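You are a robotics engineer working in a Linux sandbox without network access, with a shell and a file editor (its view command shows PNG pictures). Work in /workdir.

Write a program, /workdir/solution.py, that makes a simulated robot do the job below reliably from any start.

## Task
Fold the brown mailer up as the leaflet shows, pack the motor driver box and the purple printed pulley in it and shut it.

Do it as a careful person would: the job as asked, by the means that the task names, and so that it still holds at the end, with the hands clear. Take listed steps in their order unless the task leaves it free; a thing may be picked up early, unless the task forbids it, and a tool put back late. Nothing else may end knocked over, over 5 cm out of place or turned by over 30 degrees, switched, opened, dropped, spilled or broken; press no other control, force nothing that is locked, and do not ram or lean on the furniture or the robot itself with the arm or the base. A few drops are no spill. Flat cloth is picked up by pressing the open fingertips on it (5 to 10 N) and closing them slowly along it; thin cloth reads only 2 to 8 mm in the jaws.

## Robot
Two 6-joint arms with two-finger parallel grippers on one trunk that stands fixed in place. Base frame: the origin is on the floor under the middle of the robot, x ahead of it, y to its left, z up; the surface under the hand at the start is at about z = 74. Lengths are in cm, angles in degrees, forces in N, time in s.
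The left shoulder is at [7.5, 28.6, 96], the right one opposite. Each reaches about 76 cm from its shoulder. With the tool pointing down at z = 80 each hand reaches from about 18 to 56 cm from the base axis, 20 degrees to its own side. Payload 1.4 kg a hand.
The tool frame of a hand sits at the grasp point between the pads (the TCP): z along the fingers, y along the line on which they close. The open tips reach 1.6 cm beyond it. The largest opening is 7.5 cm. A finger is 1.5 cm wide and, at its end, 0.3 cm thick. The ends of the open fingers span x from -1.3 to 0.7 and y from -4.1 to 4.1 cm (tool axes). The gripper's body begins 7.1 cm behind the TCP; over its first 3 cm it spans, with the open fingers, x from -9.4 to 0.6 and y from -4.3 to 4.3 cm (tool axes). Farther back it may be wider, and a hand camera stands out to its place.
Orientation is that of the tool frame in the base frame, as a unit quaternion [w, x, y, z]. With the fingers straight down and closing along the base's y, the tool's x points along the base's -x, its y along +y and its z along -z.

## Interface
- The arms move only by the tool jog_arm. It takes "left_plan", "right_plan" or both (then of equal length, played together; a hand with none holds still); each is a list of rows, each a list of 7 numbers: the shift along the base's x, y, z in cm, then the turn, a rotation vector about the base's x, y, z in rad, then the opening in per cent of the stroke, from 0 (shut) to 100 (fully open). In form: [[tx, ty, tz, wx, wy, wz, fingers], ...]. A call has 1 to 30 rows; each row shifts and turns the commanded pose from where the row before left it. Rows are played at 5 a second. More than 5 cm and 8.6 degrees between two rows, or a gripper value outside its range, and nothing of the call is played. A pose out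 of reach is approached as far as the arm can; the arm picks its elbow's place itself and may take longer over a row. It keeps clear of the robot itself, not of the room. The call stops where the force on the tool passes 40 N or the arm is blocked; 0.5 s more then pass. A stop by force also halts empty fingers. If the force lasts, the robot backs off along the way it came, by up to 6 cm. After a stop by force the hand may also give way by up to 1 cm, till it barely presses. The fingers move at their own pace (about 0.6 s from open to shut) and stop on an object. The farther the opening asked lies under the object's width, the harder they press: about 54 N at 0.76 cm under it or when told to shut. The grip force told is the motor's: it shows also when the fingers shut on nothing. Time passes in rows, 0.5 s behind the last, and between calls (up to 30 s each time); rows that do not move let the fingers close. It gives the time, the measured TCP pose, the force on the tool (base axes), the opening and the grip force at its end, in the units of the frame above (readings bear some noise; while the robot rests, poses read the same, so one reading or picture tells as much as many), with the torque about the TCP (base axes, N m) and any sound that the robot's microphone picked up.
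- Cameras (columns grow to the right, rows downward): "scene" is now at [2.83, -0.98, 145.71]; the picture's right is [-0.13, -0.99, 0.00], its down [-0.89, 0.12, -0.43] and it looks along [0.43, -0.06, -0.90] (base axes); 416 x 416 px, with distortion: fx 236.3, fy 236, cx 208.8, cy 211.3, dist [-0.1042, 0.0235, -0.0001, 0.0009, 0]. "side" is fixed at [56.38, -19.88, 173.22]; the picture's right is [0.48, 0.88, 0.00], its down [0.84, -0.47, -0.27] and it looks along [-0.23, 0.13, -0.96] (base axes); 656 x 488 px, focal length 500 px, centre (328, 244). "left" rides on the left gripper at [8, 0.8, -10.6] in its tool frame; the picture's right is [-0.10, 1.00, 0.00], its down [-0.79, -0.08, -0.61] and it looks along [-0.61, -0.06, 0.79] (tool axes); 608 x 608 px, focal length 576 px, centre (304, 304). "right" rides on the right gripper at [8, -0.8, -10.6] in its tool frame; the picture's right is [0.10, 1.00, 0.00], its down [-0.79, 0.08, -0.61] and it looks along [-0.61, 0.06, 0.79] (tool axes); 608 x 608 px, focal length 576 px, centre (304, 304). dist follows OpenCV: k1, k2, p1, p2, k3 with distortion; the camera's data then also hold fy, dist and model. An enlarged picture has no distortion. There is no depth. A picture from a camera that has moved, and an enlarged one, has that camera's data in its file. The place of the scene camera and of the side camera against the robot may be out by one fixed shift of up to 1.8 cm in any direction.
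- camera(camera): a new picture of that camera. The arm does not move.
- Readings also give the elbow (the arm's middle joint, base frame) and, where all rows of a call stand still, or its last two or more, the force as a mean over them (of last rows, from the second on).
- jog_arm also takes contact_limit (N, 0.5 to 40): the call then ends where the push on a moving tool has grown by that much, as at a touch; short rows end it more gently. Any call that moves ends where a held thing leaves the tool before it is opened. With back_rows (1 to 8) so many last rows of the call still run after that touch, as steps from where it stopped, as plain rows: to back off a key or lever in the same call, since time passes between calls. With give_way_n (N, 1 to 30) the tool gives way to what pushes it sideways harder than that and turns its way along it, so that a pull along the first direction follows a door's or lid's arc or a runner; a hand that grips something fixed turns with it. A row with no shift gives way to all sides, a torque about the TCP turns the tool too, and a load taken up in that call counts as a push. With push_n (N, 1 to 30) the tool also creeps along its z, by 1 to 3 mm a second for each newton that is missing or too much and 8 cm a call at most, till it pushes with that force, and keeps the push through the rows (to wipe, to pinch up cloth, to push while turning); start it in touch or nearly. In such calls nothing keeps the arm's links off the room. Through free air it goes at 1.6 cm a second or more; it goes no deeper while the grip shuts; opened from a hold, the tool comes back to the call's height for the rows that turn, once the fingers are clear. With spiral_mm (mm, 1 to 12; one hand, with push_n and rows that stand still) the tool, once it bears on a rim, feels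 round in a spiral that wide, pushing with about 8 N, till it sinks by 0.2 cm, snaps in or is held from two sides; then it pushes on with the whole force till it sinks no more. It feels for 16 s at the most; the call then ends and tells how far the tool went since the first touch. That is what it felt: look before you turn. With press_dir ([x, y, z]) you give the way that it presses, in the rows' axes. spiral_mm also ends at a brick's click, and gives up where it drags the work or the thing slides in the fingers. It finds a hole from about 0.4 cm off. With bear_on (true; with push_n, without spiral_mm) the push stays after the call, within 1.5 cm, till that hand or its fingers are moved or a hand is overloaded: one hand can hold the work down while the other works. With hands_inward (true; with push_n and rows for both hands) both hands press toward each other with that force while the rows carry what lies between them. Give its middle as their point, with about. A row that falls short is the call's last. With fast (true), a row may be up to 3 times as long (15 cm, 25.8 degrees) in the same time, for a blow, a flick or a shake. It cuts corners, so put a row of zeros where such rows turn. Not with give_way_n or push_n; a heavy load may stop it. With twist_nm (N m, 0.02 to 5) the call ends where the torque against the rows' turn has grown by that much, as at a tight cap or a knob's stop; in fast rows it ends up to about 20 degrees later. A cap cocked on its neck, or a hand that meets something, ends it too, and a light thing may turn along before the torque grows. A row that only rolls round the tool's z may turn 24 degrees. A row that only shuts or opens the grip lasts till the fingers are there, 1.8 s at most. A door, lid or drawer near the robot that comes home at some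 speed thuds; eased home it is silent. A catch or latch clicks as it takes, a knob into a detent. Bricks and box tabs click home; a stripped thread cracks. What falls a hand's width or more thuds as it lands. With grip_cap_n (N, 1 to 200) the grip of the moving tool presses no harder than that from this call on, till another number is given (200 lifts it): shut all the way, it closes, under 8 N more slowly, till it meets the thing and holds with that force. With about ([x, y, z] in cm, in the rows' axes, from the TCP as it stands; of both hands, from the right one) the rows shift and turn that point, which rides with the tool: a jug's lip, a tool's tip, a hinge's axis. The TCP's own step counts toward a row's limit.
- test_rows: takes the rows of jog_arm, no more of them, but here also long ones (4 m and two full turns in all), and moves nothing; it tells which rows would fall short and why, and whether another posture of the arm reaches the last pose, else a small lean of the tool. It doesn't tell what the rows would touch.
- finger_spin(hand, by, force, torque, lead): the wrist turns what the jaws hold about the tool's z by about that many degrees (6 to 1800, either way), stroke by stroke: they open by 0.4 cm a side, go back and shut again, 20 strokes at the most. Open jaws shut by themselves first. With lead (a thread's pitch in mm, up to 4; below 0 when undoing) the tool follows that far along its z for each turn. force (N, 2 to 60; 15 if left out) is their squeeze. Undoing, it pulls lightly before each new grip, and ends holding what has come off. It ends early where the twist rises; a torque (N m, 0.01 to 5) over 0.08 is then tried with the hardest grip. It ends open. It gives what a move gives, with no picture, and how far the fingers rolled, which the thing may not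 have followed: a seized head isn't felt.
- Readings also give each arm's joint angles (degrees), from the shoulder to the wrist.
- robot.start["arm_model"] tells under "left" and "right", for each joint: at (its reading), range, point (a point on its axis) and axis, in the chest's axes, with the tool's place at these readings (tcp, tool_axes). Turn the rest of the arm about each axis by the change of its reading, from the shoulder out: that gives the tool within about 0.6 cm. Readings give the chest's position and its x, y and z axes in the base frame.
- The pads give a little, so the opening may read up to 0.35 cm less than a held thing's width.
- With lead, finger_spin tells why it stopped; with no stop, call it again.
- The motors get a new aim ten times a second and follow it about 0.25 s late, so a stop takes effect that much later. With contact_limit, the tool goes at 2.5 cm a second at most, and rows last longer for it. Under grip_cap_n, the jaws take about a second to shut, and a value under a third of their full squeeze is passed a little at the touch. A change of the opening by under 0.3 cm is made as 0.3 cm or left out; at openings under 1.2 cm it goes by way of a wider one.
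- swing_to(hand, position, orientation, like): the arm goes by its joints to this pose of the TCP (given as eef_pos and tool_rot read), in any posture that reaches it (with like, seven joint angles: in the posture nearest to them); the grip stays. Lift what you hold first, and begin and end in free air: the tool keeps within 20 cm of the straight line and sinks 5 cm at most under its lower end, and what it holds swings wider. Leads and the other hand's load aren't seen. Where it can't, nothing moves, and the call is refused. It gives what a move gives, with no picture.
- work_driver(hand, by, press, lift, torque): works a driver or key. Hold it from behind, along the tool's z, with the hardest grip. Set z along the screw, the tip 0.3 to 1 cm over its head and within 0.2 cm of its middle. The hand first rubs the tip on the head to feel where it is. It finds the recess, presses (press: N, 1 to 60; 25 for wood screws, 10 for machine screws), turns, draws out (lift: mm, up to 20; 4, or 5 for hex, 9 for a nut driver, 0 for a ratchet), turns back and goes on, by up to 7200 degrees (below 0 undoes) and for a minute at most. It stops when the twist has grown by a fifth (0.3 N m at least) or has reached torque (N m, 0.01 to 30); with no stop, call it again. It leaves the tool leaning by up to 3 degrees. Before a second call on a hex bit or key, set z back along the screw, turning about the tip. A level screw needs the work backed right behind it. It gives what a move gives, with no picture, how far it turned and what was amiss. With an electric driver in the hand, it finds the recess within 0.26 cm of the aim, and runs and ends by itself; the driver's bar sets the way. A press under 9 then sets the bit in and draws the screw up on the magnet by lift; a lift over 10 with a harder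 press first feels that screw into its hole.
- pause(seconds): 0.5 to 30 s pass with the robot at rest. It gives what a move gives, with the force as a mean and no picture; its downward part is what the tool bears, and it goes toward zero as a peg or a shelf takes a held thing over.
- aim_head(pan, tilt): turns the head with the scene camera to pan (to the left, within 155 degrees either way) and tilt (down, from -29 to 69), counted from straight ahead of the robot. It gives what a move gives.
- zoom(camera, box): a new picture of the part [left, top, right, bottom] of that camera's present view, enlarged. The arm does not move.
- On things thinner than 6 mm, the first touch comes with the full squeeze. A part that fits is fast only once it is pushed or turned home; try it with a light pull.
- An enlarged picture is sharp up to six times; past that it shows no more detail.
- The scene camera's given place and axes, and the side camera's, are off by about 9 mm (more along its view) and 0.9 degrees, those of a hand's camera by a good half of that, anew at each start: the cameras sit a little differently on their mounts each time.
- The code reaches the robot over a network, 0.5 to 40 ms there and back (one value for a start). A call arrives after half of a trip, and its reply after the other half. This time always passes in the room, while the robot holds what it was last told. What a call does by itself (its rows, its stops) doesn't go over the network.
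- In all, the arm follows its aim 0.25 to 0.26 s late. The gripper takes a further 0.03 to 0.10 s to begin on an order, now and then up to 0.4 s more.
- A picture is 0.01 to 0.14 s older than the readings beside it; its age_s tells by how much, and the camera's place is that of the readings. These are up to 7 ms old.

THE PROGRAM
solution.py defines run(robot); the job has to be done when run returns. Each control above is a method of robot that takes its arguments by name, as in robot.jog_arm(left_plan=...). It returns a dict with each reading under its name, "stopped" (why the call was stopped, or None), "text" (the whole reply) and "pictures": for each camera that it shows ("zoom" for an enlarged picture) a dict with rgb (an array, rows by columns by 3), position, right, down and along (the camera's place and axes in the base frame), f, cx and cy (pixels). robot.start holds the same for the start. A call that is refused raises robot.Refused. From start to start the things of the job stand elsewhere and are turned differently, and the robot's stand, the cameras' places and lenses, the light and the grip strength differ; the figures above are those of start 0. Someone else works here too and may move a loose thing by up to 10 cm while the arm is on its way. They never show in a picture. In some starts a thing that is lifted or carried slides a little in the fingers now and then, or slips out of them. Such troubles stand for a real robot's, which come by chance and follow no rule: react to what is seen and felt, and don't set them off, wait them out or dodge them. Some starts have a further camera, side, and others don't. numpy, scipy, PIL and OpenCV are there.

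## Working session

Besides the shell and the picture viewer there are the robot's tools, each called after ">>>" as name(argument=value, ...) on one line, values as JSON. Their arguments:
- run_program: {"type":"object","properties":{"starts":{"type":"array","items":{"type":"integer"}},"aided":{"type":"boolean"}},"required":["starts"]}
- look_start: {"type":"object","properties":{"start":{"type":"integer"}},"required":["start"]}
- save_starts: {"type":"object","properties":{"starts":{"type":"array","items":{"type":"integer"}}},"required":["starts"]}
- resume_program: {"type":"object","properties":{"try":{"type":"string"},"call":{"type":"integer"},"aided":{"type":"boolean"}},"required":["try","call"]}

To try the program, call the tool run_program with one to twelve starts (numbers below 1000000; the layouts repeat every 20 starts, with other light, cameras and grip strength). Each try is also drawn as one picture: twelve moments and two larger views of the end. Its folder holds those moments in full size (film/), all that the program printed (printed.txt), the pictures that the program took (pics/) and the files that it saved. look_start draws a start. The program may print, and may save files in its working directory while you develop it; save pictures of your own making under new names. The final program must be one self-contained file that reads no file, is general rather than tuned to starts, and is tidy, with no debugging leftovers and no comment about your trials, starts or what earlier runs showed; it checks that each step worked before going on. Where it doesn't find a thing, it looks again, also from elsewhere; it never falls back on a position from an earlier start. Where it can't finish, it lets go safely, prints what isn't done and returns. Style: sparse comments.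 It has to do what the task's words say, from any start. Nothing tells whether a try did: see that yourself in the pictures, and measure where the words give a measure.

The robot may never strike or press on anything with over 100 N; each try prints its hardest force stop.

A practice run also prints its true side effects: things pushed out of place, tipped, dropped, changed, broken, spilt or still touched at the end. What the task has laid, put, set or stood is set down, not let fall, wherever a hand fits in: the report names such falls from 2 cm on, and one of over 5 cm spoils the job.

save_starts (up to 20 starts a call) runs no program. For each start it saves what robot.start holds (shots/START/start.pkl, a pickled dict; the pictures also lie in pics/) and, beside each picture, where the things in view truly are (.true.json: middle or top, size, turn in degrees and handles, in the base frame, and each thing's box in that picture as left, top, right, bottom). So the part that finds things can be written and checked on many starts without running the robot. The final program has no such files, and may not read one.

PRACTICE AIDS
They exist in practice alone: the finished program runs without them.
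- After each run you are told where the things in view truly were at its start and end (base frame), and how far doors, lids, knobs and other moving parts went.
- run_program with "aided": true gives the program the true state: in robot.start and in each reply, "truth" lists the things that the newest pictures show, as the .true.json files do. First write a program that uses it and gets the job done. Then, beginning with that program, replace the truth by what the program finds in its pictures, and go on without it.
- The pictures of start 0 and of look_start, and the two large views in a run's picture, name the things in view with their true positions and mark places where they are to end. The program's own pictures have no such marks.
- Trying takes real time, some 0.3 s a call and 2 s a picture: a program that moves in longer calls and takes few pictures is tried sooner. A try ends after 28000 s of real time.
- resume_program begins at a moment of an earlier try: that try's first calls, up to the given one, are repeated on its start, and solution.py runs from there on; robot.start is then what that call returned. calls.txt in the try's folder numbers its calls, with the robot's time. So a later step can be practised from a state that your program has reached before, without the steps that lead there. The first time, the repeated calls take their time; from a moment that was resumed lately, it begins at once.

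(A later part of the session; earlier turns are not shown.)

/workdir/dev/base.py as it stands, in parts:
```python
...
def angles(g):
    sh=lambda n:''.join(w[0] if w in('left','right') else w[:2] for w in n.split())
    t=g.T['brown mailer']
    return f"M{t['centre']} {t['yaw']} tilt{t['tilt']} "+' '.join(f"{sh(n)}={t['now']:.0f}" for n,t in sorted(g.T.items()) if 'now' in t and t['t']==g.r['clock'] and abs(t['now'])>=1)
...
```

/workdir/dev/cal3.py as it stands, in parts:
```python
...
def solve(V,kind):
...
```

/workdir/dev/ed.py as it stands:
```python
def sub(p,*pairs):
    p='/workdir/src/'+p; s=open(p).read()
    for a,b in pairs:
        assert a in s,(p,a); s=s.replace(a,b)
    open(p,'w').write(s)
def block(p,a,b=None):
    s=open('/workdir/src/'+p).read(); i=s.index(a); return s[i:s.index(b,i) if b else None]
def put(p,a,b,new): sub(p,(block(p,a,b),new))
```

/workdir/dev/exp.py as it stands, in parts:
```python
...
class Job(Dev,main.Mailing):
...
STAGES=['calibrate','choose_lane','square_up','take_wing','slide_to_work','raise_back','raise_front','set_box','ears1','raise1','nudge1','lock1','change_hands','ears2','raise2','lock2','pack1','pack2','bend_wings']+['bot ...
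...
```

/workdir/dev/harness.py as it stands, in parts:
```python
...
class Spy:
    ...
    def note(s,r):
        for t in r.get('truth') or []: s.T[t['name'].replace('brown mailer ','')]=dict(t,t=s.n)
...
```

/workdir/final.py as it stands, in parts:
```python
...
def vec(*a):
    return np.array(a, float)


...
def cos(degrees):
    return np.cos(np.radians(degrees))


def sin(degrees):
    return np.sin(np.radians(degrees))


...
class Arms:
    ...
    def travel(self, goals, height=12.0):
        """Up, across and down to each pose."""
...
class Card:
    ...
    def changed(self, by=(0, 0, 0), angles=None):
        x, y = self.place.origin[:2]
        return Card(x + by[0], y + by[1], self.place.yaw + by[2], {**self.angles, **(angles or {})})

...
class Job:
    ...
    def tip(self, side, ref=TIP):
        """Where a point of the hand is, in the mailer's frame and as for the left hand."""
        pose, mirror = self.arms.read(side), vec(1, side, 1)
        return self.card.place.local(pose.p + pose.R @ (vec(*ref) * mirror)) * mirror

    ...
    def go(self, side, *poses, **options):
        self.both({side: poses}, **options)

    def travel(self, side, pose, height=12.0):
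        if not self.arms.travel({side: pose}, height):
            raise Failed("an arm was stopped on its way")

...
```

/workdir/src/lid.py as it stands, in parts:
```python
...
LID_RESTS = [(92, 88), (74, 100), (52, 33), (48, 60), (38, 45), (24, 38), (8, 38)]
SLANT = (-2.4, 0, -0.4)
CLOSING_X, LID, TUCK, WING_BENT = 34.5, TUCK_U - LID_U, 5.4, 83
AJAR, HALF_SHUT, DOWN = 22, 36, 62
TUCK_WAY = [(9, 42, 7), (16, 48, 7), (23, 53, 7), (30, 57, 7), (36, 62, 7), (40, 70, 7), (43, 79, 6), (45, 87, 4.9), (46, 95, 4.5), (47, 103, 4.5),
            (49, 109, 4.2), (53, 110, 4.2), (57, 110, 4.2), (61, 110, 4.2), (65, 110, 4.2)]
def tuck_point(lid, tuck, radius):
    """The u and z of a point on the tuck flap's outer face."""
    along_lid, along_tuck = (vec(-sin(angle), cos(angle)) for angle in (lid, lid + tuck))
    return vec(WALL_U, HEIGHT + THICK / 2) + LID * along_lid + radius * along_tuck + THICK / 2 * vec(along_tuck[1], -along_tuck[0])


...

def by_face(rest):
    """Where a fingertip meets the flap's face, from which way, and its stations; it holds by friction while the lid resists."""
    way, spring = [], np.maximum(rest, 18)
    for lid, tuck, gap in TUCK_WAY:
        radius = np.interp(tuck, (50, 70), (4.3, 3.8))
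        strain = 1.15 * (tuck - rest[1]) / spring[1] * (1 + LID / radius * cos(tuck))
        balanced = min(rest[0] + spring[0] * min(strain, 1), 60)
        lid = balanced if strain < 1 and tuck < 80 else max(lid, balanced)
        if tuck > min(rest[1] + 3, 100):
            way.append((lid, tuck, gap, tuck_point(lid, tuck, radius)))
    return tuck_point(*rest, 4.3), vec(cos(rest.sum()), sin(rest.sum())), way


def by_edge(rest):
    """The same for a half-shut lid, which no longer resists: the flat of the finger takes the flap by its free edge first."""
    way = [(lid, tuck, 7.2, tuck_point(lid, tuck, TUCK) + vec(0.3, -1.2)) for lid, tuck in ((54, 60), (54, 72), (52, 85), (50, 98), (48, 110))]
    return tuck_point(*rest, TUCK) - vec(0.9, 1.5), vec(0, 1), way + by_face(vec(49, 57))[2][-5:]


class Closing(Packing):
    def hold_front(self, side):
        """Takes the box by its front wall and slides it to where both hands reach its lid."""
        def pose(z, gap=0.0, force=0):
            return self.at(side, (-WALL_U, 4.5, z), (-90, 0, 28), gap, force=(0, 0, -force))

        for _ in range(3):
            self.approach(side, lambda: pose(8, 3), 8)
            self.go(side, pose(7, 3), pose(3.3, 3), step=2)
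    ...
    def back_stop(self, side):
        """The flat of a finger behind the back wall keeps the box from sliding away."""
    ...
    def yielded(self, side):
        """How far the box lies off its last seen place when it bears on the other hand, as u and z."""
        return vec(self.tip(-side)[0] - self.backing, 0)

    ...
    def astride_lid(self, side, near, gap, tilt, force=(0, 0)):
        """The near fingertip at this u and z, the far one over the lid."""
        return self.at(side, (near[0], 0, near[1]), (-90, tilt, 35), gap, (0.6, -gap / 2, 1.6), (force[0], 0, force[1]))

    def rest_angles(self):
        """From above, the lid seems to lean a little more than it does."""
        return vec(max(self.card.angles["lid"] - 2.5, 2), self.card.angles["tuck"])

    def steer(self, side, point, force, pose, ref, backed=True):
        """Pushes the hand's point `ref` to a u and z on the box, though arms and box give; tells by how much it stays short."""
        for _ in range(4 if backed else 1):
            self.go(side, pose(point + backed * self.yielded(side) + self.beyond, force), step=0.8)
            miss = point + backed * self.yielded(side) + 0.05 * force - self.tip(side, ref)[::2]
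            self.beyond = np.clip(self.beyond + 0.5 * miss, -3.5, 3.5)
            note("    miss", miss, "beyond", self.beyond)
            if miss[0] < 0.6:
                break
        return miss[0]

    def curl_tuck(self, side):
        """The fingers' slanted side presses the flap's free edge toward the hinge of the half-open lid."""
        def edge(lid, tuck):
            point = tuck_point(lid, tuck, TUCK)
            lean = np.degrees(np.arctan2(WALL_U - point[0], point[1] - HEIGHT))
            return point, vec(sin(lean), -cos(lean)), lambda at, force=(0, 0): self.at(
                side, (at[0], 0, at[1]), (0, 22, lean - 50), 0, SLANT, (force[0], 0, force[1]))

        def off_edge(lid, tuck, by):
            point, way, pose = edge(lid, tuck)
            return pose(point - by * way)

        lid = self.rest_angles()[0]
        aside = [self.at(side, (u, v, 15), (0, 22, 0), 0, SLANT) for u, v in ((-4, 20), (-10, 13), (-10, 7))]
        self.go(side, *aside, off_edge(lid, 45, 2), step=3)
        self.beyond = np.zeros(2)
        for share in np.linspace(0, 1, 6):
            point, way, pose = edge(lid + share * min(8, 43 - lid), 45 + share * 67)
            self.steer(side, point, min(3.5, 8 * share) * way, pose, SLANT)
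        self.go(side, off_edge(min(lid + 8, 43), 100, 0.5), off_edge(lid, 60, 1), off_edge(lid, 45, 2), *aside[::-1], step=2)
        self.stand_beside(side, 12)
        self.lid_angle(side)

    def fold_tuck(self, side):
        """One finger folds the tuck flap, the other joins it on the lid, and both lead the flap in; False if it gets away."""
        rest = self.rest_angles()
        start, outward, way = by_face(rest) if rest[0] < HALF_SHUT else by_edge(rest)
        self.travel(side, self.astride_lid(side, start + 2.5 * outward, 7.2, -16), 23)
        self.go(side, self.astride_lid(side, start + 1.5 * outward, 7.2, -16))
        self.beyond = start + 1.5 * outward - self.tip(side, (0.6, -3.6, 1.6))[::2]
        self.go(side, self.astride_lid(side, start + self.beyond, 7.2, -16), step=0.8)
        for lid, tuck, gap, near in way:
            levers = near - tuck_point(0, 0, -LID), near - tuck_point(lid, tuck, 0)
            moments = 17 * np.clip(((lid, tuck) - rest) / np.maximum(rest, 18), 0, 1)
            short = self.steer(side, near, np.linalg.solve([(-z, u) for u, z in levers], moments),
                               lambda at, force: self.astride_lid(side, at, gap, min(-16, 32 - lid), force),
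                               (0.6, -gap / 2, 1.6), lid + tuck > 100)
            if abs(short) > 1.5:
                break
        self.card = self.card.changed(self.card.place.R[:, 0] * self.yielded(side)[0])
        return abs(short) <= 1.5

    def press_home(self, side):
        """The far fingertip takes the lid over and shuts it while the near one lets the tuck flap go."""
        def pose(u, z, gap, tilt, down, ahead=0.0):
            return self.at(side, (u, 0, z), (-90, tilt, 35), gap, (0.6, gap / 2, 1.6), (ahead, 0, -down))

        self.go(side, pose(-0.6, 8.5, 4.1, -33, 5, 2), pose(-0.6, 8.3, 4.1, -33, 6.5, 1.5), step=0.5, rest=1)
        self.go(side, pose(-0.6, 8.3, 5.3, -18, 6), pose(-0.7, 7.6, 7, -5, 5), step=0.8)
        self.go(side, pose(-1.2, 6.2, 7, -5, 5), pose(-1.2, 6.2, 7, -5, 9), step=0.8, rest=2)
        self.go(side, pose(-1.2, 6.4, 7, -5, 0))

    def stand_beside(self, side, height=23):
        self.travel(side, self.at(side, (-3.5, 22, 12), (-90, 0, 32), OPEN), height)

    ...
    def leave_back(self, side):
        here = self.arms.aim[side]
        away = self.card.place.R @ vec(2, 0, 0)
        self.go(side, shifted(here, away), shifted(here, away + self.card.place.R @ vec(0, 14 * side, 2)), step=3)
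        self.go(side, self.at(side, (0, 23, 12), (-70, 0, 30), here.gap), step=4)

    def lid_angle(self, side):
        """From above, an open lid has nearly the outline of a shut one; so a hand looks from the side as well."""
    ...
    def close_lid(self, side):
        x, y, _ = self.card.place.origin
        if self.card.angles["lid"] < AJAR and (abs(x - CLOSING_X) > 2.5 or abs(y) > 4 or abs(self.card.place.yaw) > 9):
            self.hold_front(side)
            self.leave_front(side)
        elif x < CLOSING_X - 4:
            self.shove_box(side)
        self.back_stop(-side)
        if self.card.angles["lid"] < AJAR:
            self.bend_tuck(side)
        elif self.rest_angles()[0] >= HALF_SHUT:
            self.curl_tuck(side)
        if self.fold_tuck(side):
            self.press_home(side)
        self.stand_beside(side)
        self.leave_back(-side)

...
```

>>> resume_program(try="115_start229", call=402, aided=true)

```text
start 229: the program ran to its end; ended at 623 s after 43 calls; force stops 0; side effects: none; picture: runs/116_start229/film.png
truly, at the start (base frame, cm): brown mailer middle [37.4, -7.9, 74.1], turned -98.0 degrees; motor driver box middle [46.6, 25.0, 74.9], turned 36.0 degrees; brown mailer inside top [37.8, -8.0, 74.3], turned -98.0 degrees; purple printed pulley middle [48.5, -33.8, 74.8], turned 150.0 degrees; brown mailer left front ear middle [30.9, 4.4, 74.1], turned to -0.0 degrees (shut 90.0, open 0.0); brown mailer left wall top middle [39.6, 7.5, 74.1], turned to 0.0 degrees (shut 90.0, open 0.0); brown mailer left outer wall middle [39.1, 4.2, 74.1], turned to -0.0 degrees (shut 90.0, open 0.0); brown mailer left inner wall middle [40.0, 10.7, 74.1], turned to 0.0 degrees (shut 90.0, open 0.0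); brown mailer front wall middle [29.2, -6.8, 74.1], turned to 0.0 degrees (shut 90.0, open 0.0); brown mailer left back ear middle [47.1, 2.2, 74.1], turned to 0.0 degrees (shut 90.0, open 0.0); brown mailer back wall middle [45.7, -9.1, 74.1], turned to -0.0 degrees (shut 90.0, open 0.0); brown mailer left lid wing middle [55.3, 0.0, 74.1], turned to 0.0 degrees (shut 90.0, open 0.0); brown mailer right front ear middle [27.7, -18.1, 74.1], turned to -0.0 degrees (shut 90.0, open 0.0); brown mailer right outer wall middle [35.8, -20.1, 74.1], turned to -0.0 degrees (shut 90.0, open 0.0); brown mailer lid middle [53.8, -10.2, 74.1], turned to -0.0 degrees (shut 90.0, open 0.0); brown mailer right inner wall middle [34.9, -26.6, 74.1], turned to 0.0 degrees (shut 90.0, open 0.0)
truly, at the end (base frame, cm): brown mailer middle [33.2, 0.5, 74.1], turned -87.0 degrees; motor driver box middle [33.5, 4.4, 75.2], turned 1.0 degrees; brown mailer inside top [33.6, 0.5, 74.3], turned -87.0 degrees; purple printed pulley middle [33.4, -2.6, 75.1], turned 146.0 degrees; brown mailer right wall top middle [33.7, -8.5, 80.1], turned to 80.6 degrees (shut 90.0, open 0.0); brown mailer left wall top middle [32.6, 9.5, 80.1], turned to 79.6 degrees (shut 90.0, open 0.0); brown mailer right outer wall middle [33.7, -8.9, 77.1], turned to 89.6 degrees (shut 90.0, open 0.0); brown mailer left outer wall middle [32.6, 9.8, 77.1], turned to 89.6 degrees (shut 90.0, open 0.0); brown mailer right inner wall middle [33.7, -8.2, 77.3], turned to 98.6 degrees (shut 90.0, open 0.0); brown mailer right lid wing middle [33.8, -7.7, 77.7], turned to 90.5 degrees (shut 90.0, open 0.0); brown mailer left inner wall middle [32.6, 9.1, 77.3], turned to 99.6 degrees (shut 90.0, open 0.0); brown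 mailer left lid wing middle [32.8, 8.7, 77.7], turned to 90.1 degrees (shut 90.0, open 0.0); napkin middle [59.6, 43.8, 76.2], its own corners [[49.9, 45.8, 75.0], [54.1, 35.5, 74.1], [56.6, 36.9, 74.1], [70.3, 53.3, 74.1]], 23% lying open; teal t-shirt middle [61.9, -52.0, 77.5], its own corners (two of the hem, then the upper outer ends) [[53.8, -51.6, 74.2], [61.4, -49.7, 74.1], [63.5, -61.9, 74.1], [55.8, -44.7, 74.3]], the middle of its top edge [71.1, -57.3, 74.2], 17% lying open; brown mailer lid middle [33.2, 0.5, 79.8], turned to 91.5 degrees (shut 90.0, open 0.0); brown mailer front wall middle [27.7, 0.1, 77.1], turned to 89.3 degrees (shut 90.0, open 0.0)
truly, parts that move: brown mailer left front ear turns from 90 (shut) to 0 (open) degrees: -0 at the start, -0 to 89.5 on the way, 89.5 at the end; brown mailer left wall top turns from 90 (shut) to 0 (open) degrees: 0 at the start, 0 to 79.6 on the way, 79.6 at the end; brown mailer left outer wall turns from 90 (shut) to 0 (open) degrees: -0 at the start, -0 to 89.6 on the way, 89.6 at the end; brown mailer left inner wall turns from 90 (shut) to 0 (open) degrees: 0 at the start, 0 to 99.6 on the way, 99.6 at the end; brown mailer front wall turns from 90 (shut) to 0 (open) degrees: 0 at the start, 0 to 89.6 on the way, 89.3 at the end; brown mailer left back ear turns from 90 (shut) to 0 (open) degrees: 0 at the start, 0 to 89.5 on the way, 89.5 at the end; brown mailer back wall turns from 90 (shut) to 0 (open) degrees: -0 at the start, -0 to 91.3 on the way, 91.1 at the end; brown mailer left lid wing turns from 90 (shut) to 0 (open) degrees: 0 at the start, 0 to 90.3 on the way, 90.1 at the end
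```

```bash
cd /workdir/dev; grep -E 'steer|fold_t|^est|FAIL|^CK|hold_f|shove' ../runs/116_start229/log.txt | cut -c1-110 | head -20
```

```text
est 22,55 true 19,56
413 fold_t199: r4.0,-1.6 | l -1.7,0.4,18.4 e-0.2,0.4,-0.2 r-0,-2,-0 F2,-3,2 w7.2 
414 fold_t201: r4.1,-0.4 | l -2.0,0.3,17.2 e-0.2,0.4,-0.2 r-0,-2,-0 F4,-2,1 w7.2 f-/tuck0.1@0
415 steer163: lid=25 tuck=66 r3.8,-0.2 | l -3.1,0.3,15.5 e-0.1,0.2,-0.2 r-1,-2,-0 F-3,3,-1 w6.9 f-/tuck*@0
416 steer163: lid=29 tuck=72 r3.8,-0.2 | l -3.8,0.3,14.4 e-0.1,0.0,0.2 r-1,-2,-0 F0,0,2 w6.9 f-/tuck*@-0
417 steer163: lid=32 tuck=83 r3.8,-0.2 | l -3.9,0.4,13.3 e-0.1,-0.1,0.4 r-2,-2,-0 F-0,0,3 w6.0 f-/tuck*@0
418 steer163: lid=43 tuck=93 r3.7,-0.2 | l -4.7,0.4,11.0 e-0.2,-0.2,0.4 r-2,-2,-1 F-1,1,4 w4.9 f-/tuck0.1@0
419 steer163: tuck=101 r4.0,-0.2 | l -4.5,0.2,10.5 e-0.5,-0.5,0.5 r-2,-2,-1 F1,-1,3 w4.5 f+/lid*@0 f-/tuck0.0@
420 steer163: M33.4,0.1,3 tuck=109 r4.1,-0.1 | l -3.9,0.3,10.0 e-0.7,-0.6,0.5 r-2,-2,-1 F-2,0,4 w4.5 f+/lid*@0
421 steer163: M33.6,0.0,4 tuck=118 r4.0,-0.1 | l -3.4,0.3,9.7 e-0.5,-0.8,0.7 r-3,-1,-1 F-2,-1,5 w4.1 f+/lid*@0
422 steer163: lid=48 tuck=120 r4.0,-0.1 | l -3.5,0.3,8.9 e-0.4,-0.8,0.6 r-3,-1,-1 F-2,-0,4 w4.1 f+/lid0.0@0 f-
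423 steer163: M33.7,0.0,4 lid=52 r4.0,-0.2 | l -3.7,0.2,8.3 e-0.2,-0.8,0.7 r-3,-2,-1 F-1,-0,4 w4.1 f+/lid*@0 f
424 steer163: lid=56 r4.0,-0.2 | l -3.8,0.3,7.6 e-0.1,-0.8,0.7 r-3,-2,-1 F-0,-1,2 w4.2 f+/lid0.1@0 f-/tuck0.1@
425 steer163: lid=61 r4.0,-0.3 | l -4.1,0.2,7.0 e-0.0,-0.8,0.8 r-3,-2,-1 F0,-1,3 w4.2 f+/lid0.1@0 f-/tuck0.2@0
est 95,88 true 92,88
est 95,88 true 92,88
CK shut call 445 clock 623 real 90
```

```bash
cd /workdir/dev; cp ../src/lid.py lid_v116.py; python3 - <<'E'
from ed import *
put('lid.py','def by_face(rest):','class Closing(','''def tuck_way(rest):
    """The stations of a fingertip on the flap's face. It holds by friction only while the lid's spring balances the flap's."""
    way, spring = [], np.maximum(rest, 18)
    for lid, tuck, gap in TUCK_WAY:
        radius = np.interp(tuck, (50, 70), (4.3, 3.8))
        strain = 1.15 * (tuck - rest[1]) / spring[1] * (1 + LID / radius * cos(tuck))
        balanced = min(rest[0] + spring[0] * min(strain, 1), np.interp(tuck, (75, 100), (70, 56)))
        lid = balanced if strain < 1 and tuck < 80 else max(lid, balanced, min(rest[0] + 8, 56))
        if tuck > min(rest[1] + 3, 100):
            way.append((lid, tuck, gap, tuck_point(lid, tuck, radius)))
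    return way


''')
sub('lid.py',("""        start, outward, way = by_face(rest) if rest[0] < HALF_SHUT else by_edge(rest)
""","""        start, outward = tuck_point(*rest, 4.3), vec(cos(rest.sum()), sin(rest.sum()))
"""),("for lid, tuck, gap, near in way:","for lid, tuck, gap, near in tuck_way(rest):"))
import sys; sys.path[:0]=['/workdir/src']
from lid import *
for r in (2,37),(19,55),(28,35),(48,55): print(r,[(round(l),t) for l,t,*_ in tuck_way(vec(*r))])
E
sed -n '/^def tuck_way/,/def hold_front/p' ../src/lid.py | tail -6; echo 75 > botch; cp exp_base.py exp.py; cat >> exp.py <<'E'
def _curl(s):
    side=-s.lead; s.stand_beside(side); s.lid_angle(side); s.back_stop(-side); s.curl_tuck(side)
def _fold(s):
    side=-s.lead
    if s.fold_tuck(side): s.press_home(side)
    s.stand_beside(side); s.leave_back(-side)
Job.curl=_curl; Job.fold=_fold; STAGES[-1:]=['curl','fold']
E
```

```text
(2, 37) [(10, 42), (18, 48), (23, 53), (30, 57), (36, 62), (40, 70), (43, 79), (45, 87), (46, 95), (47, 103), (49, 109), (53, 110), (57, 110), (61, 110), (65, 110)]
(19, 55) [(25, 62), (31, 70), (34, 79), (45, 87), (46, 95), (47, 103), (49, 109), (53, 110), (57, 110), (61, 110), (65, 110)]
(28, 35) [(46, 42), (56, 48), (56, 53), (56, 57), (56, 62), (56, 70), (56, 79), (56, 87), (56, 95), (52, 103), (49, 109), (53, 110), (57, 110), (61, 110), (65, 110)]
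(48, 55) [(64, 62), (70, 70), (68, 79), (63, 87), (59, 95), (56, 103), (56, 109), (56, 110), (57, 110), (61, 110), (65, 110)]
            way.append((lid, tuck, gap, tuck_point(lid, tuck, radius)))
    return way


class Closing(Packing):
    def hold_front(self, side):
```

>>> resume_program(try="105_start215", call=410, aided=true)

```text
start 215: the program ran to its end; ended at 668 s after 54 calls; force stops 0; side effects: none; picture: runs/117_start215/film.png
truly, at the start (base frame, cm): brown mailer middle [39.2, -10.5, 74.1], turned -90.0 degrees; motor driver box middle [55.6, 24.6, 74.9], turned -13.0 degrees; brown mailer inside top [39.6, -10.5, 74.3], turned -90.0 degrees; purple printed pulley middle [57.1, -39.5, 74.8], turned 163.0 degrees; brown mailer left inner wall middle [39.2, 8.4, 74.1], turned to 0.0 degrees (shut 90.0, open 0.0); brown mailer left wall top middle [39.2, 5.1, 74.1], turned to 0.0 degrees (shut 90.0, open 0.0); brown mailer left front ear middle [31.0, 0.9, 74.1], turned to -0.0 degrees (shut 90.0, open 0.0); brown mailer left outer wall middle [39.2, 1.8, 74.1], turned to -0.0 degrees (shut 90.0, open 0.0); brown mailer left back ear middle [47.4, 0.9, 74.1], turned to 0.0 degrees (shut 90.0, open 0.0); brown mailer front wall middle [30.9, -10.5, 74.1], turned to 0.0 degrees (shut 90.0, open 0.0); brown mailer back wall middle [47.5, -10.4, 74.1], turned to -0.0 degrees (shut 90.0, open 0.0); brown mailer left lid wing middle [55.8, -0.1, 74.1], turned to 0.0 degrees (shut 90.0, open 0.0); brown mailer right inner wall middle [39.2, -29.3, 74.1], turned to 0.0 degrees (shut 90.0, open 0.0); brown mailer lid middle [55.7, -10.4, 74.1], turned to -0.0 degrees (shut 90.0, open 0.0); brown mailer right wall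 top middle [39.2, -26.0, 74.1], turned to 0.0 degrees (shut 90.0, open 0.0); brown mailer right front ear middle [31.0, -21.8, 74.1], turned to -0.0 degrees (shut 90.0, open 0.0)
truly, at the end (base frame, cm): brown mailer middle [35.1, 0.2, 74.1], turned -89.0 degrees; brown mailer left wall top middle [34.9, 9.3, 80.1], turned to 80.7 degrees (shut 90.0, open 0.0); brown mailer left lid wing middle [34.7, 8.5, 81.5], turned to 88.0 degrees (shut 90.0, open 0.0); brown mailer right wall top middle [35.3, -8.8, 80.1], turned to 80.9 degrees (shut 90.0, open 0.0); brown mailer right lid wing middle [35.0, -8.0, 81.5], turned to 88.0 degrees (shut 90.0, open 0.0); brown mailer left outer wall middle [34.9, 9.6, 77.1], turned to 89.6 degrees (shut 90.0, open 0.0); brown mailer left inner wall middle [34.9, 8.9, 77.3], turned to 98.5 degrees (shut 90.0, open 0.0); brown mailer right outer wall middle [35.3, -9.1, 77.1], turned to 89.6 degrees (shut 90.0, open 0.0); brown mailer right inner wall middle [35.3, -8.4, 77.3], turned to 98.3 degrees (shut 90.0, open 0.0); brown mailer right front ear middle [32.3, -8.8, 76.9], turned to 89.5 degrees (shut 90.0, open 0.0); brown mailer lid middle [36.2, 0.3, 83.2], turned to 52.5 degrees (shut 90.0, open 0.0); brown mailer tuck flap middle [29.4, 0.1, 85.7], turned to 49.0 degrees (shut 90.0, open 0.0); brown mailer back wall middle [40.4, 0.3, 77.1], turned to 91.2 degrees (shut 90.0, open 0.0); brown mailer front wall middle [29.7, 0.1, 77.1], turned to 90.7 degrees (shut 90.0, open 0.0); napkin middle [64.6, 38.8, 76.2], its own corners [[54.9, 40.8, 75.0], [59.1, 30.5, 74.1], [61.6, 31.9, 74.1], [75.3, 48.3, 74.1]], 23% lying open; mailer leaflet middle [78.6, -6.6, 87.3], turned -87.0 degrees
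truly, parts that move: brown mailer left inner wall turns from 90 (shut) to 0 (open) degrees: 0 at the start, 0 to 98.5 on the way, 98.5 at the end; brown mailer left wall top turns from 90 (shut) to 0 (open) degrees: 0 at the start, 0 to 80.7 on the way, 80.7 at the end; brown mailer left front ear turns from 90 (shut) to 0 (open) degrees: -0 at the start, -0 to 89.5 on the way, 89.5 at the end; brown mailer left outer wall turns from 90 (shut) to 0 (open) degrees: -0 at the start, -0 to 89.6 on the way, 89.6 at the end; brown mailer left back ear turns from 90 (shut) to 0 (open) degrees: 0 at the start, 0 to 0 on the way, 0 at the end; brown mailer front wall turns from 90 (shut) to 0 (open) degrees: 0 at the start, 0 to 91.3 on the way, 90.7 at the end; brown mailer back wall turns from 90 (shut) to 0 (open) degrees: -0 at the start, -0 to 91.3 on the way, 91.2 at the end; brown mailer left lid wing turns from 90 (shut) to 0 (open) degrees: 0 at the start, 0 to 88.9 on the way, 88 at the end
```

```bash
cd /workdir/dev; awk '/^est/{print} /^CK curl/{p=1} p' ../runs/117_start215/log.txt | grep -E 'steer|fold_t|^est|FAIL|^CK|press_|leave' | cut -c1-130 | head -30
```

```text
est 54,34 true 52,32
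est 50,55 true 49,54
CK curl call 433 clock 628 real 63
435 fold_t193: M34.8,0.2,0 r4.2,-2.0 | l -7.0,-0.3,13.9 e-0.3,-0.1,0.2 r1,-0,0 F-0,1,1 w7.2 
436 fold_t195: r3.9,-0.3 | l -6.4,-0.4,12.3 e-0.2,-0.1,0.2 r1,-0,0 F3,-3,2 w7.2 f-/tuck0.1@-0
437 steer157: lid=65 tuck=60 r3.8,-0.3 | l -7.3,-0.3,8.4 e-0.4,-0.2,0.1 r1,1,-0 F-0,1,2 w7.2 f-/tuck0.1@-0
438 steer157: lid=72 tuck=69 r3.6,-0.2 | l -7.0,-0.2,6.6 e-0.6,-0.3,0.0 r0,1,-0 F-2,-0,2 w7.2 f-/tuck0.1@0
439 steer157: M34.9,0.2,1 tuck=75 r3.4,-0.1 | l -6.5,-0.0,6.7 e-1.0,-0.2,-0.2 r0,1,-1 F-2,1,1 w6.0 f-/tuck*@0
440 steer157: M35.1,0.2,1 lid=68 tuck=82 r3.3,-0.1 | l -6.1,-0.0,7.1 e-1.3,-0.3,-0.7 r1,2,-1 F-4,0,-0 w4.9 f-/tuck*@0
441 steer157: M35.3,0.3,2 r2.2,-0.0 | l -5.4,-0.0,7.8 e-1.7,-0.3,-0.9 r1,3,-2 F-6,2,2 w4.6 f-/tuck*@-0
442 steer157: M35.8,0.3,3 lid=66 tuck=85 r2.2,0.0 | l -5.2,-0.0,8.4 e-2.1,-0.4,-0.8 r0,4,-2 F-8,1,-0 w4.6 f-/tuck*@0
443 steer157: M36.1,0.2,4 tuck=95 r2.2,0.1 | l -4.7,0.1,8.3 e-2.6,-0.5,-1.0 r1,5,-3 F-5,0,-2 w4.1 f-/tuck*@0
444 steer157: M36.3,0.2,3 r2.2,0.1 | l -4.8,0.1,8.2 e-3.1,-0.5,-1.1 r1,6,-3 F-7,2,2 w4.1 f-/tuck*@0
445 steer157: M36.6,0.2,3 r2.2,0.1 | l -4.8,0.1,8.1 e-3.3,-0.4,-1.1 r1,7,-3 F-8,1,2 w4.1 f-/tuck*@0
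446 steer157: M36.8,0.2,3 r2.2,0.2 | l -4.8,0.1,8.0 e-3.7,-0.4,-1.4 r1,7,-3 F-8,2,4 w4.1 f-/tuck*@0
447 steer157: M37.1,0.2,2 r2.2,0.2 | l -4.8,0.1,8.0 e-3.9,-0.4,-1.5 r1,8,-4 F-9,1,1 w4.1 f-/tuck*@0
448 steer157: M37.3,0.2,2 r2.2,0.2 | l -4.7,0.1,7.9 e-4.1,-0.4,-1.5 r1,9,-4 F-6,-2,4 w4.1 f-/tuck*@0
449 steer157: M37.9,0.1,2 lid=70 tuck=93 r2.2,0.2 | l -5.1,0.1,7.2 e-4.2,-0.5,-1.7 r1,9,-4 F-8,4,6 w4.1 f-/tuck*@0
450 steer157: M38.2,0.1,2 r2.2,0.2 | l -5.1,0.1,7.0 e-4.7,-0.5,-2.0 r1,9,-5 F-11,1,4 w4.1 f+/lid0.3@0 f-/tuck*@0
451 steer157: M38.5,0.2,2 r2.2,0.2 | l -5.1,0.1,6.9 e-5.0,-0.4,-2.2 r1,10,-5 F-11,1,2 w4.1 f+/lid0.3@0 f-/tuck*@0
452 steer157: M38.7,0.2,2 r2.2,0.2 | l -5.1,0.2,6.9 e-5.2,-0.4,-2.4 r2,11,-5 F-10,1,2 w4.1 f+/lid0.2@0 f-/tuck*@0
453 steer157: M39.1,0.1,2 lid=73 tuck=90 r2.3,0.2 | l -5.2,0.1,6.6 e-4.9,-0.6,-2.4 r1,11,-5 F-10,0,7 w4.2 f+/lid0.3@0 f-/tuck*@0
454 steer157: r2.2,0.3 | l -5.1,0.2,6.6 e-5.2,-0.5,-2.4 r1,11,-5 F-13,3,5 w4.2 f+/lid0.3@0 f-/tuck*@0
455 steer157: M39.2,0.1,2 r2.2,0.2 | l -5.2,0.2,6.6 e-5.3,-0.5,-2.4 r1,11,-5 F-11,2,4 w4.2 f+/lid0.3@0 f-/tuck*@0
456 steer157: M39.2,0.0,2 r2.2,0.3 | l -5.2,0.2,6.5 e-5.2,-0.6,-2.5 r2,11,-5 F-13,3,5 w4.2 f+/lid0.3@0 f-/tuck*@0
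457 press_212: M39.0,0.0,1 lid=80 tuck=80 | l -4.4,-0.6,6.5 e-0.5,-2.3,1.8 r-4,-1,-2 F-6,1,5 w4.1 f+/lid*@0 f-/tuck*@0
458 press_213: M36.7,0.4,0 lid=85 tuck=54 | l -3.2,-0.1,6.5 e-0.1,-0.7,0.7 r-1,-1,-1 F-4,3,2 w7.0 f+/lid*@0
459 press_214: tuck=44 | l -3.3,-0.3,6.2 e1.1,-2.0,3.0 r-4,-3,-1 F-2,3,14 w7.0 f+/lid*@0 f-/tuck0.3@0
460 press_215: M36.4,0.3,0 tuck=49 | l -2.7,-0.6,6.7 e-0.6,0.2,0.2 r1,1,-0 F-3,2,2 w7.0 f+/lid0.1@0 f-/tuck0.0@0
462 leave_232: M35.1,0.2,1 lid=52 | r 8.3,-12.6,6.1 e-0.3,0.3,-0.4 r-0,0,1 F3,1,-0 w3.6 
```

```bash
cd /workdir/dev; grep -E 'steer' ../runs/117_start215/log.txt | cut -c1-140 | head -9; python3 - <<'E'
from ed import *
sub('lid.py',("np.interp(tuck, (75, 100), (70, 56))","np.interp(tuck, (79, 95), (60, 53))"),("min(rest[0] + 8, 56)","min(rest[0] + 8, 53)"),
("np.linspace(0, 1, 6)","np.linspace(0, 1, 7)"),("45 + share * 67","45 + share * 85"),("off_edge(min(lid + 8, 43), 100, 0.5), off_edge(lid, 60, 1)","off_edge(min(lid + 8, 43), 110, 0.5), off_edge(lid, 65, 1)"))
E
```

```text
421 steer157: tuck=37 r8.1,3.2 | l -11.1,-1.1,9.5 e-0.6,0.1,-0.1 r0,1,-1 F-2,2,1 w0.0 f+/tuck*@3 f-/tuck*@3
422 steer157: M34.4,0.2,0 lid=50 tuck=39 r8.2,3.1 | l -10.9,-1.1,9.6 e-0.7,0.0,-0.1 r0,2,-1 F-3,2,1 w0.0 f+/tuck*@3 f-/tuck*@3
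423 steer157: M34.5,0.2,1 z0.1 t2 tuck=53 r8.2,2.3 | l -10.0,-1.0,9.0 e-1.1,-0.1,0.1 r-0,2,-2 F-4,0,1 w0.0 f+/tuck*@3 f-/tuck*@2
424 steer157: M34.6,0.2,1 z0.4 t5 tuck=71 r7.8,1.2 | l -8.7,-1.0,8.0 e-1.5,-0.2,-0.0 r-0,3,-2 F-4,-1,2 w0.0 f+/tuck*@2 f-/tuck*@2
425 steer157: M34.7,0.2,1 z0.6 t7 tuck=86 r7.8,0.6 | l -7.6,-1.1,7.1 e-1.7,-0.1,-0.2 r0,4,-2 F-5,1,2 w0.0 f+/tuck*@2 f-/tuck*@2
426 steer157: lid=45 tuck=103 r8.1,0.1 | l -6.2,-1.1,6.4 e-1.6,-0.1,-0.2 r-0,3,-2 F-6,3,1 w0.0 f+/lid0.1@6 f+/tuck*@4 f-/tuck*@3
427 steer157: M34.9,0.2,1 z1.2 t13 lid=51 tuck=105 r6.8,0.1 | l -5.4,-1.1,6.4 e-1.6,-0.1,0.1 r-0,3,-2 F-6,1,4 w0.0 f+/lid*@5 f+/tuck*@4 f-/l
437 steer157: lid=65 tuck=60 r3.8,-0.3 | l -7.3,-0.3,8.4 e-0.4,-0.2,0.1 r1,1,-0 F-0,1,2 w7.2 f-/tuck0.1@-0
438 steer157: lid=72 tuck=69 r3.6,-0.2 | l -7.0,-0.2,6.6 e-0.6,-0.3,0.0 r0,1,-0 F-2,-0,2 w7.2 f-/tuck0.1@0
```

>>> resume_program(try="105_start215", call=410, aided=true)

```text
start 215: the program ran to its end; ended at 625 s after 23 calls; force stops 1, the hardest at 40 N; side effects: post box back is still touched; post box flap is still touched; picture: runs/118_start215/film.png
truly, at the start (base frame, cm): brown mailer middle [39.2, -10.5, 74.1], turned -90.0 degrees; motor driver box middle [55.6, 24.6, 74.9], turned -13.0 degrees; brown mailer inside top [39.6, -10.5, 74.3], turned -90.0 degrees; purple printed pulley middle [57.1, -39.5, 74.8], turned 163.0 degrees; brown mailer left inner wall middle [39.2, 8.4, 74.1], turned to 0.0 degrees (shut 90.0, open 0.0); brown mailer left wall top middle [39.2, 5.1, 74.1], turned to 0.0 degrees (shut 90.0, open 0.0); brown mailer left front ear middle [31.0, 0.9, 74.1], turned to -0.0 degrees (shut 90.0, open 0.0); brown mailer left outer wall middle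 [39.2, 1.8, 74.1], turned to -0.0 degrees (shut 90.0, open 0.0); brown mailer left back ear middle [47.4, 0.9, 74.1], turned to 0.0 degrees (shut 90.0, open 0.0); brown mailer front wall middle [30.9, -10.5, 74.1], turned to 0.0 degrees (shut 90.0, open 0.0); brown mailer back wall middle [47.5, -10.4, 74.1], turned to -0.0 degrees (shut 90.0, open 0.0); brown mailer left lid wing middle [55.8, -0.1, 74.1], turned to 0.0 degrees (shut 90.0, open 0.0); brown mailer right inner wall middle [39.2, -29.3, 74.1], turned to 0.0 degrees (shut 90.0, open 0.0); brown mailer lid middle [55.7, -10.4, 74.1], turned to -0.0 degrees (shut 90.0, open 0.0); brown mailer right wall top middle [39.2, -26.0, 74.1], turned to 0.0 degrees (shut 90.0, open 0.0); brown mailer right front ear middle [31.0, -21.8, 74.1], turned to -0.0 degrees (shut 90.0, open 0.0)
truly, at the end (base frame, cm): brown mailer middle [43.2, -1.6, 75.4], turned -89.0 degrees; brown mailer inside top [43.7, -1.6, 75.5], turned -89.0 degrees; brown mailer back wall middle [49.3, -1.6, 77.0], turned to 88.9 degrees (shut 90.0, open 0.0); brown mailer front wall middle [38.8, -1.7, 79.6], turned to 91.2 degrees (shut 90.0, open 0.0); brown mailer tuck flap middle [41.0, -1.7, 86.2], turned to 85.2 degrees (shut 90.0, open 0.0); brown mailer lid middle [46.6, -1.6, 83.8], turned to 56.0 degrees (shut 90.0, open 0.0); brown mailer right front ear middle [41.1, -10.7, 78.8], turned to 89.5 degrees (shut 90.0, open 0.0); brown mailer left lid wing middle [44.8, 6.7, 82.4], turned to 88.1 degrees (shut 90.0, open 0.0); brown mailer right lid wing middle [45.0, -9.9, 82.4], turned to 88.0 degrees (shut 90.0, open 0.0); brown mailer left wall top middle [44.6, 7.4, 81.2], turned to 80.7 degrees (shut 90.0, open 0.0); brown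 mailer left inner wall middle [43.9, 7.0, 78.5], turned to 98.5 degrees (shut 90.0, open 0.0); brown mailer right wall top middle [44.8, -10.6, 81.2], turned to 80.9 degrees (shut 90.0, open 0.0); brown mailer right inner wall middle [44.1, -10.3, 78.5], turned to 98.3 degrees (shut 90.0, open 0.0); brown mailer left outer wall middle [43.9, 7.7, 78.3], turned to 89.6 degrees (shut 90.0, open 0.0); brown mailer right outer wall middle [44.1, -11.0, 78.3], turned to 89.6 degrees (shut 90.0, open 0.0); mailer leaflet middle [78.6, -6.6, 87.3], turned -87.0 degrees
truly, parts that move: brown mailer left inner wall turns from 90 (shut) to 0 (open) degrees: 0 at the start, 0 to 98.5 on the way, 98.5 at the end; brown mailer left wall top turns from 90 (shut) to 0 (open) degrees: 0 at the start, 0 to 80.7 on the way, 80.7 at the end; brown mailer left front ear turns from 90 (shut) to 0 (open) degrees: -0 at the start, -0 to 89.5 on the way, 89.5 at the end; brown mailer left outer wall turns from 90 (shut) to 0 (open) degrees: -0 at the start, -0 to 89.6 on the way, 89.6 at the end; brown mailer left back ear turns from 90 (shut) to 0 (open) degrees: 0 at the start, 0 to 0 on the way, 0 at the end; brown mailer front wall turns from 90 (shut) to 0 (open) degrees: 0 at the start, 0 to 91.3 on the way, 91.2 at the end; brown mailer back wall turns from 90 (shut) to 0 (open) degrees: -0 at the start, -0 to 91 on the way, 88.9 at the end; brown mailer left lid wing turns from 90 (shut) to 0 (open) degrees: 0 at the start, 0 to 88.2 on the way, 88.1 at the end
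```

```bash
cd /workdir/dev; grep -E 'steer|fold_t|^est|FAIL|^CK|press_|leave' ../runs/118_start215/log.txt | cut -c1-130 | sed -n '6,30p'
```

```text
425 steer157: M34.9,0.2,2 z0.5 t6 lid=46 tuck=103 r8.2,0.2 | l -6.3,-0.9,6.1 e-1.8,0.0,-0.2 r0,3,-2 F-5,1,3 w0.0 f+/lid0.1@6 f+/tu
426 steer157: M35.2,0.1,1 z1.3 t15 lid=55 r6.5,0.2 | l -5.3,-1.0,5.9 e-1.9,-0.0,0.0 r0,3,-2 F-7,2,4 w0.0 f+/front0.1@0 f+/lid*@5 f
427 steer157: M36.0,-0.3,2 z1.8 t20 lid=59 r5.6,0.2 | l -5.2,-0.9,6.0 e-2.5,-0.5,0.2 r-0,4,-3 F-9,-1,8 w0.0 f+/front0.2@0 f+/lid*@
428 steer157: M36.7,-0.5,3 z2.1 t23 r5.1,0.3 | l -5.0,-1.0,6.2 e-3.2,-0.8,0.6 r-1,5,-4 F-13,4,8 w0.0 f+/front0.2@0 f+/lid*@4 f+/tu
429 steer157: M37.5,-0.7,3 z2.2 t25 r4.9,0.3 | l -4.9,-1.1,6.3 e-3.7,-1.0,0.9 r-2,6,-5 F-15,2,15 w0.0 f+/lid*@4 f+/tuck*@3 f-/lid*
430 steer157: M38.8,-1.1,2 z2.5 t29 r4.3,0.6 | l -4.5,-1.2,6.9 e-4.4,-1.6,1.9 r-3,7,-6 F-17,4,17 w0.0 f+/lid*@4 f+/tuck*@3 f-/lid*
431 steer157: M40.1,-1.5,3 z2.8 t32 r3.9,0.7 | l -4.2,-1.5,7.2 e-5.3,-2.3,2.8 r-5,9,-8 F-19,6,19 w0.0 f+/lid*@3 f+/tuck*@3 f-/lid*
432 steer157: M40.9,-1.8,1 z2.8 t33 r3.8,0.8 | l -4.1,-1.6,7.2 e-5.8,-2.6,3.5 r-5,9,-9 F-22,7,23 w0.0 f+/lid*@3 f+/tuck*@3 f-/lid*
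433 steer157: M43.2,-1.6,1 z1.2 t14 back=89 lid=56 tuck=85 r6.5,-0.6 | l -7.7,-2.0,7.5 e0.0,0.0,0.0 r0,0,0 F-8,3,5 w0.0 f+/lid*@5 
FAIL _curl27 curl_tuck183 steer157 Failed('an arm was stopped: stopped in row 2 (left hand): the force on the tool passed its limi
```

```bash
cd /workdir/dev; python3 - <<'E'
from ed import *
put('lid.py','    def steer(self','    def press_home(','''    def steer(self, side, near, gap, tilt, force, backed):
        """Pushes the near fingertip to a u and z on the box, though arms and box give; tells whether it gets there."""
        for _ in range(4 if backed else 1):
            self.go(side, self.astride_lid(side, near + backed * self.yielded(side) + self.beyond, gap, tilt, force), step=0.8)
            miss = near + backed * self.yielded(side) + 0.05 * force - self.tip(side, (0.6, -gap / 2, 1.6))[::2]
            self.beyond = np.clip(self.beyond + 0.5 * miss, -3.5, 3.5)
            note("    miss", miss, "beyond", self.beyond, "yielded", self.yielded(side)[0])
            if miss[0] < 0.6:
                break
        return abs(miss[0]) < 1.5 and self.yielded(side)[0] < 3

    def fold_tuck(self, side):
        """One finger folds the tuck flap, the other joins it on the lid, and both lead the flap in; False if it gets away."""
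        rest = self.rest_angles()
        start, outward = tuck_point(*rest, 4.3), vec(cos(rest.sum()), sin(rest.sum()))
        self.travel(side, self.astride_lid(side, start + 2.5 * outward, 7.2, -16), 23)
        self.go(side, self.astride_lid(side, start + 1.5 * outward, 7.2, -16))
        self.beyond = start + 1.5 * outward - self.tip(side, (0.6, -3.6, 1.6))[::2]
        self.go(side, self.astride_lid(side, start + self.beyond, 7.2, -16), step=0.8)
        led = all(self.steer(side, near, gap, min(-16, 32 - lid), tuck_force(rest, lid, tuck, near), lid + tuck > 100)
                  for lid, tuck, gap, near in tuck_way(rest))
        self.card = self.card.changed(self.card.place.R[:, 0] * self.yielded(side)[0])
        return led

''')
sub('lid.py',("""        elif self.rest_angles()[0] >= HALF_SHUT:
            self.curl_tuck(side)
""",""),("AJAR, HALF_SHUT, DOWN = 22, 36, 62","AJAR, DOWN = 22, 62"),("SLANT = (-2.4, 0, -0.4)\n",""),
("""class Closing(""",'''def tuck_force(rest, lid, tuck, near):
    """The push at a point of the flap that holds both creases at these angles."""
    levers = near - tuck_point(0, 0, -LID), near - tuck_point(lid, tuck, 0)
    moments = 17 * np.clip(((lid, tuck) - rest) / np.maximum(rest, 18), 0, 1)
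    return np.linalg.solve([(-z, u) for u, z in levers], moments)


class Closing('''))
E
echo 0 > botch; cp exp_base.py exp.py; sed -n '1,50p' ../src/lid.py; sed -n '/def shove_box/,$p' ../src/lid.py; grep -h 'yielded' ../runs/11[3-6]*/log.txt | wc -l; python3 build.py; cat dry_all.py | head -30
```

```text
from pack import *

UPRIGHT = rot(Y, 90)
LID_RESTS = [(92, 88), (74, 100), (52, 33), (48, 60), (38, 45), (24, 38), (8, 38)]
CLOSING_X, LID, TUCK, WING_BENT = 34.5, TUCK_U - LID_U, 5.4, 83
AJAR, DOWN = 22, 62
TUCK_WAY = [(9, 42, 7), (16, 48, 7), (23, 53, 7), (30, 57, 7), (36, 62, 7), (40, 70, 7), (43, 79, 6), (45, 87, 4.9), (46, 95, 4.5), (47, 103, 4.5),
            (49, 109, 4.2), (53, 110, 4.2), (57, 110, 4.2), (61, 110, 4.2), (65, 110, 4.2)]


def tuck_point(lid, tuck, radius):
    """The u and z of a point on the tuck flap's outer face."""
    along_lid, along_tuck = (vec(-sin(angle), cos(angle)) for angle in (lid, lid + tuck))
    return vec(WALL_U, HEIGHT + THICK / 2) + LID * along_lid + radius * along_tuck + THICK / 2 * vec(along_tuck[1], -along_tuck[0])


def gauge_tuck(beside, above, card):
    """The card with the tuck flap as it shows in a view from the side and one from above."""
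    rough = max(range(20, 112, 3), key=lambda tuck: cover(beside, card.bent(("tuck", tuck))))
    x, _ = fit(lambda x: [(view, card.bent(("tuck", x[3]))) for view in (beside.moved(x[:3], np.zeros(3)), above)],
               vec(0, 0, 0, rough), (0.4, 0.4, 0.4, 8), (1.0, 0.7, 0.5, 0.3), trust=0.1)
    return card.bent(("tuck", x[3]))


def tuck_way(rest):
    """The stations of a fingertip on the flap's face. It holds by friction only while the lid's spring balances the flap's."""
    way, spring = [], np.maximum(rest, 18)
    for lid, tuck, gap in TUCK_WAY:
        radius = np.interp(tuck, (50, 70), (4.3, 3.8))
        strain = 1.15 * (tuck - rest[1]) / spring[1] * (1 + LID / radius * cos(tuck))
        balanced = min(rest[0] + spring[0] * min(strain, 1), np.interp(tuck, (79, 95), (60, 53)))
        lid = balanced if strain < 1 and tuck < 80 else max(lid, balanced, min(rest[0] + 8, 53))
        if tuck > min(rest[1] + 3, 100):
            way.append((lid, tuck, gap, tuck_point(lid, tuck, radius)))
    return way


def tuck_force(rest, lid, tuck, near):
    """The push at a point of the flap that holds both creases at these angles."""
    levers = near - tuck_point(0, 0, -LID), near - tuck_point(lid, tuck, 0)
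    moments = 17 * np.clip(((lid, tuck) - rest) / np.maximum(rest, 18), 0, 1)
    return np.linalg.solve([(-z, u) for u, z in levers], moments)


class Closing(Packing):
    def hold_front(self, side):
        """Takes the box by its front wall and slides it to where both hands reach its lid."""
        def pose(z, gap=0.0, force=0):
            return self.at(side, (-WALL_U, 4.5, z), (-90, 0, 28), gap, force=(0, 0, -force))

    def shove_box(self, side):
        """A fingertip on the front wall pushes the box back to where both hands reach it."""
        def pose(u, v, z):
            return self.at(side, (u - WALL_U, v, z), (-90, 0, 49))

        way = CLOSING_X - self.card.place.origin[0]
        self.approach(side, lambda: pose(-2, 17, 4), 7)
        self.go(side, pose(-2, 0, 2.5), step=2.5)
        self.go(side, pose(way, 0, 2.5), step=1)
        self.go(side, pose(way - 2, 0, 2.5), pose(way - 2, 17, 4), pose(way, 22, 12), step=2.5)
        self.card = self.card.changed(self.card.place.R[:, 0] * way)
        self.look()

    def is_shut(self, side):
        if self.lid_angle(side) < DOWN:
            return False
        self.press_lid(side)
        self.stand_beside(side, 12)
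        return self.lid_angle(side) > 80

    def close_lid(self, side):
        x, y, _ = self.card.place.origin
        if self.card.angles["lid"] < AJAR and (abs(x - CLOSING_X) > 2.5 or abs(y) > 4 or abs(self.card.place.yaw) > 9):
            self.hold_front(side)
            self.leave_front(side)
        elif x < CLOSING_X - 4:
            self.shove_box(side)
        self.back_stop(-side)
        if self.card.angles["lid"] < AJAR:
            self.bend_tuck(side)
        if self.fold_tuck(side):
            self.press_home(side)
        self.stand_beside(side)
        self.leave_back(-side)

    def shut(self):
        side = -self.lead
        self.loose, self.card = ("lid",), self.card.bent(("back", 90), ("lid", self.card.angles["lid"] + self.card.angles["back"] - 90))
        if self.card.angles["tuck"] < 10:
            self.look()
            self.bend_wings()
            self.close_lid(side)
        else:
            self.stand_beside(side)
        for retries in range(5, -1, -1):
            if self.is_shut(side):
                return self.park()
            if retries:
                self.close_lid(side)
        raise Failed("the lid would not stay shut")
0
lines 1850 longest 147 unused ['TUCK', 'run']
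twice []
import sys; sys.path[:0]=['/workdir/dev']
from dry import *
import dry, lid, pack, exp, json
NOISE=np.random.rand(220,220).astype(np.float32)
builtins.note=lambda *a:None
class J(lid.Closing):
    def look(s,*w): s.card=s.card.bent(*w); s.arms.clicks+=1; return [a for _,a in w]
    def pinches_card(s,side): return True
    def holds(s,k): return True
    def pry_wing(s,h): s.arms.read=s.arms.read; return True
    def init(s): s.lead=LEFT if s.lane>0 else RIGHT; s.items={}
    def change_hands(s):
        g=s.arms.read; s.arms.read=lambda k:g(k)._replace(gap=.8); super().change_hands(); del s.arms.read
    def pack(s,kind):
        T=json.load(open(f'/workdir/shots/{s.robot.lay}/pics/000_scene.true.json')); T=T if isinstance(T,list) else T['things']
        t=[t for t in T if t['name']==kind.name][0]; P=Place(*t['centre'][:2],t['yaw']); pack.spot=lambda *a:P; s.eyes.hand=lambda k:None; s.between_fingers=lambda k:NOISE
        s.pick(kind,P); s.carry(kind,2.5); s.set_down(); s.stand_by(kind.side)
for n,f in vars(exp.Job).items():
    if callable(f): setattr(J,n,f)
run(J,['init']+exp.STAGES[2:-1],jitter=((0,0,0),),show=(5,1.0))
```

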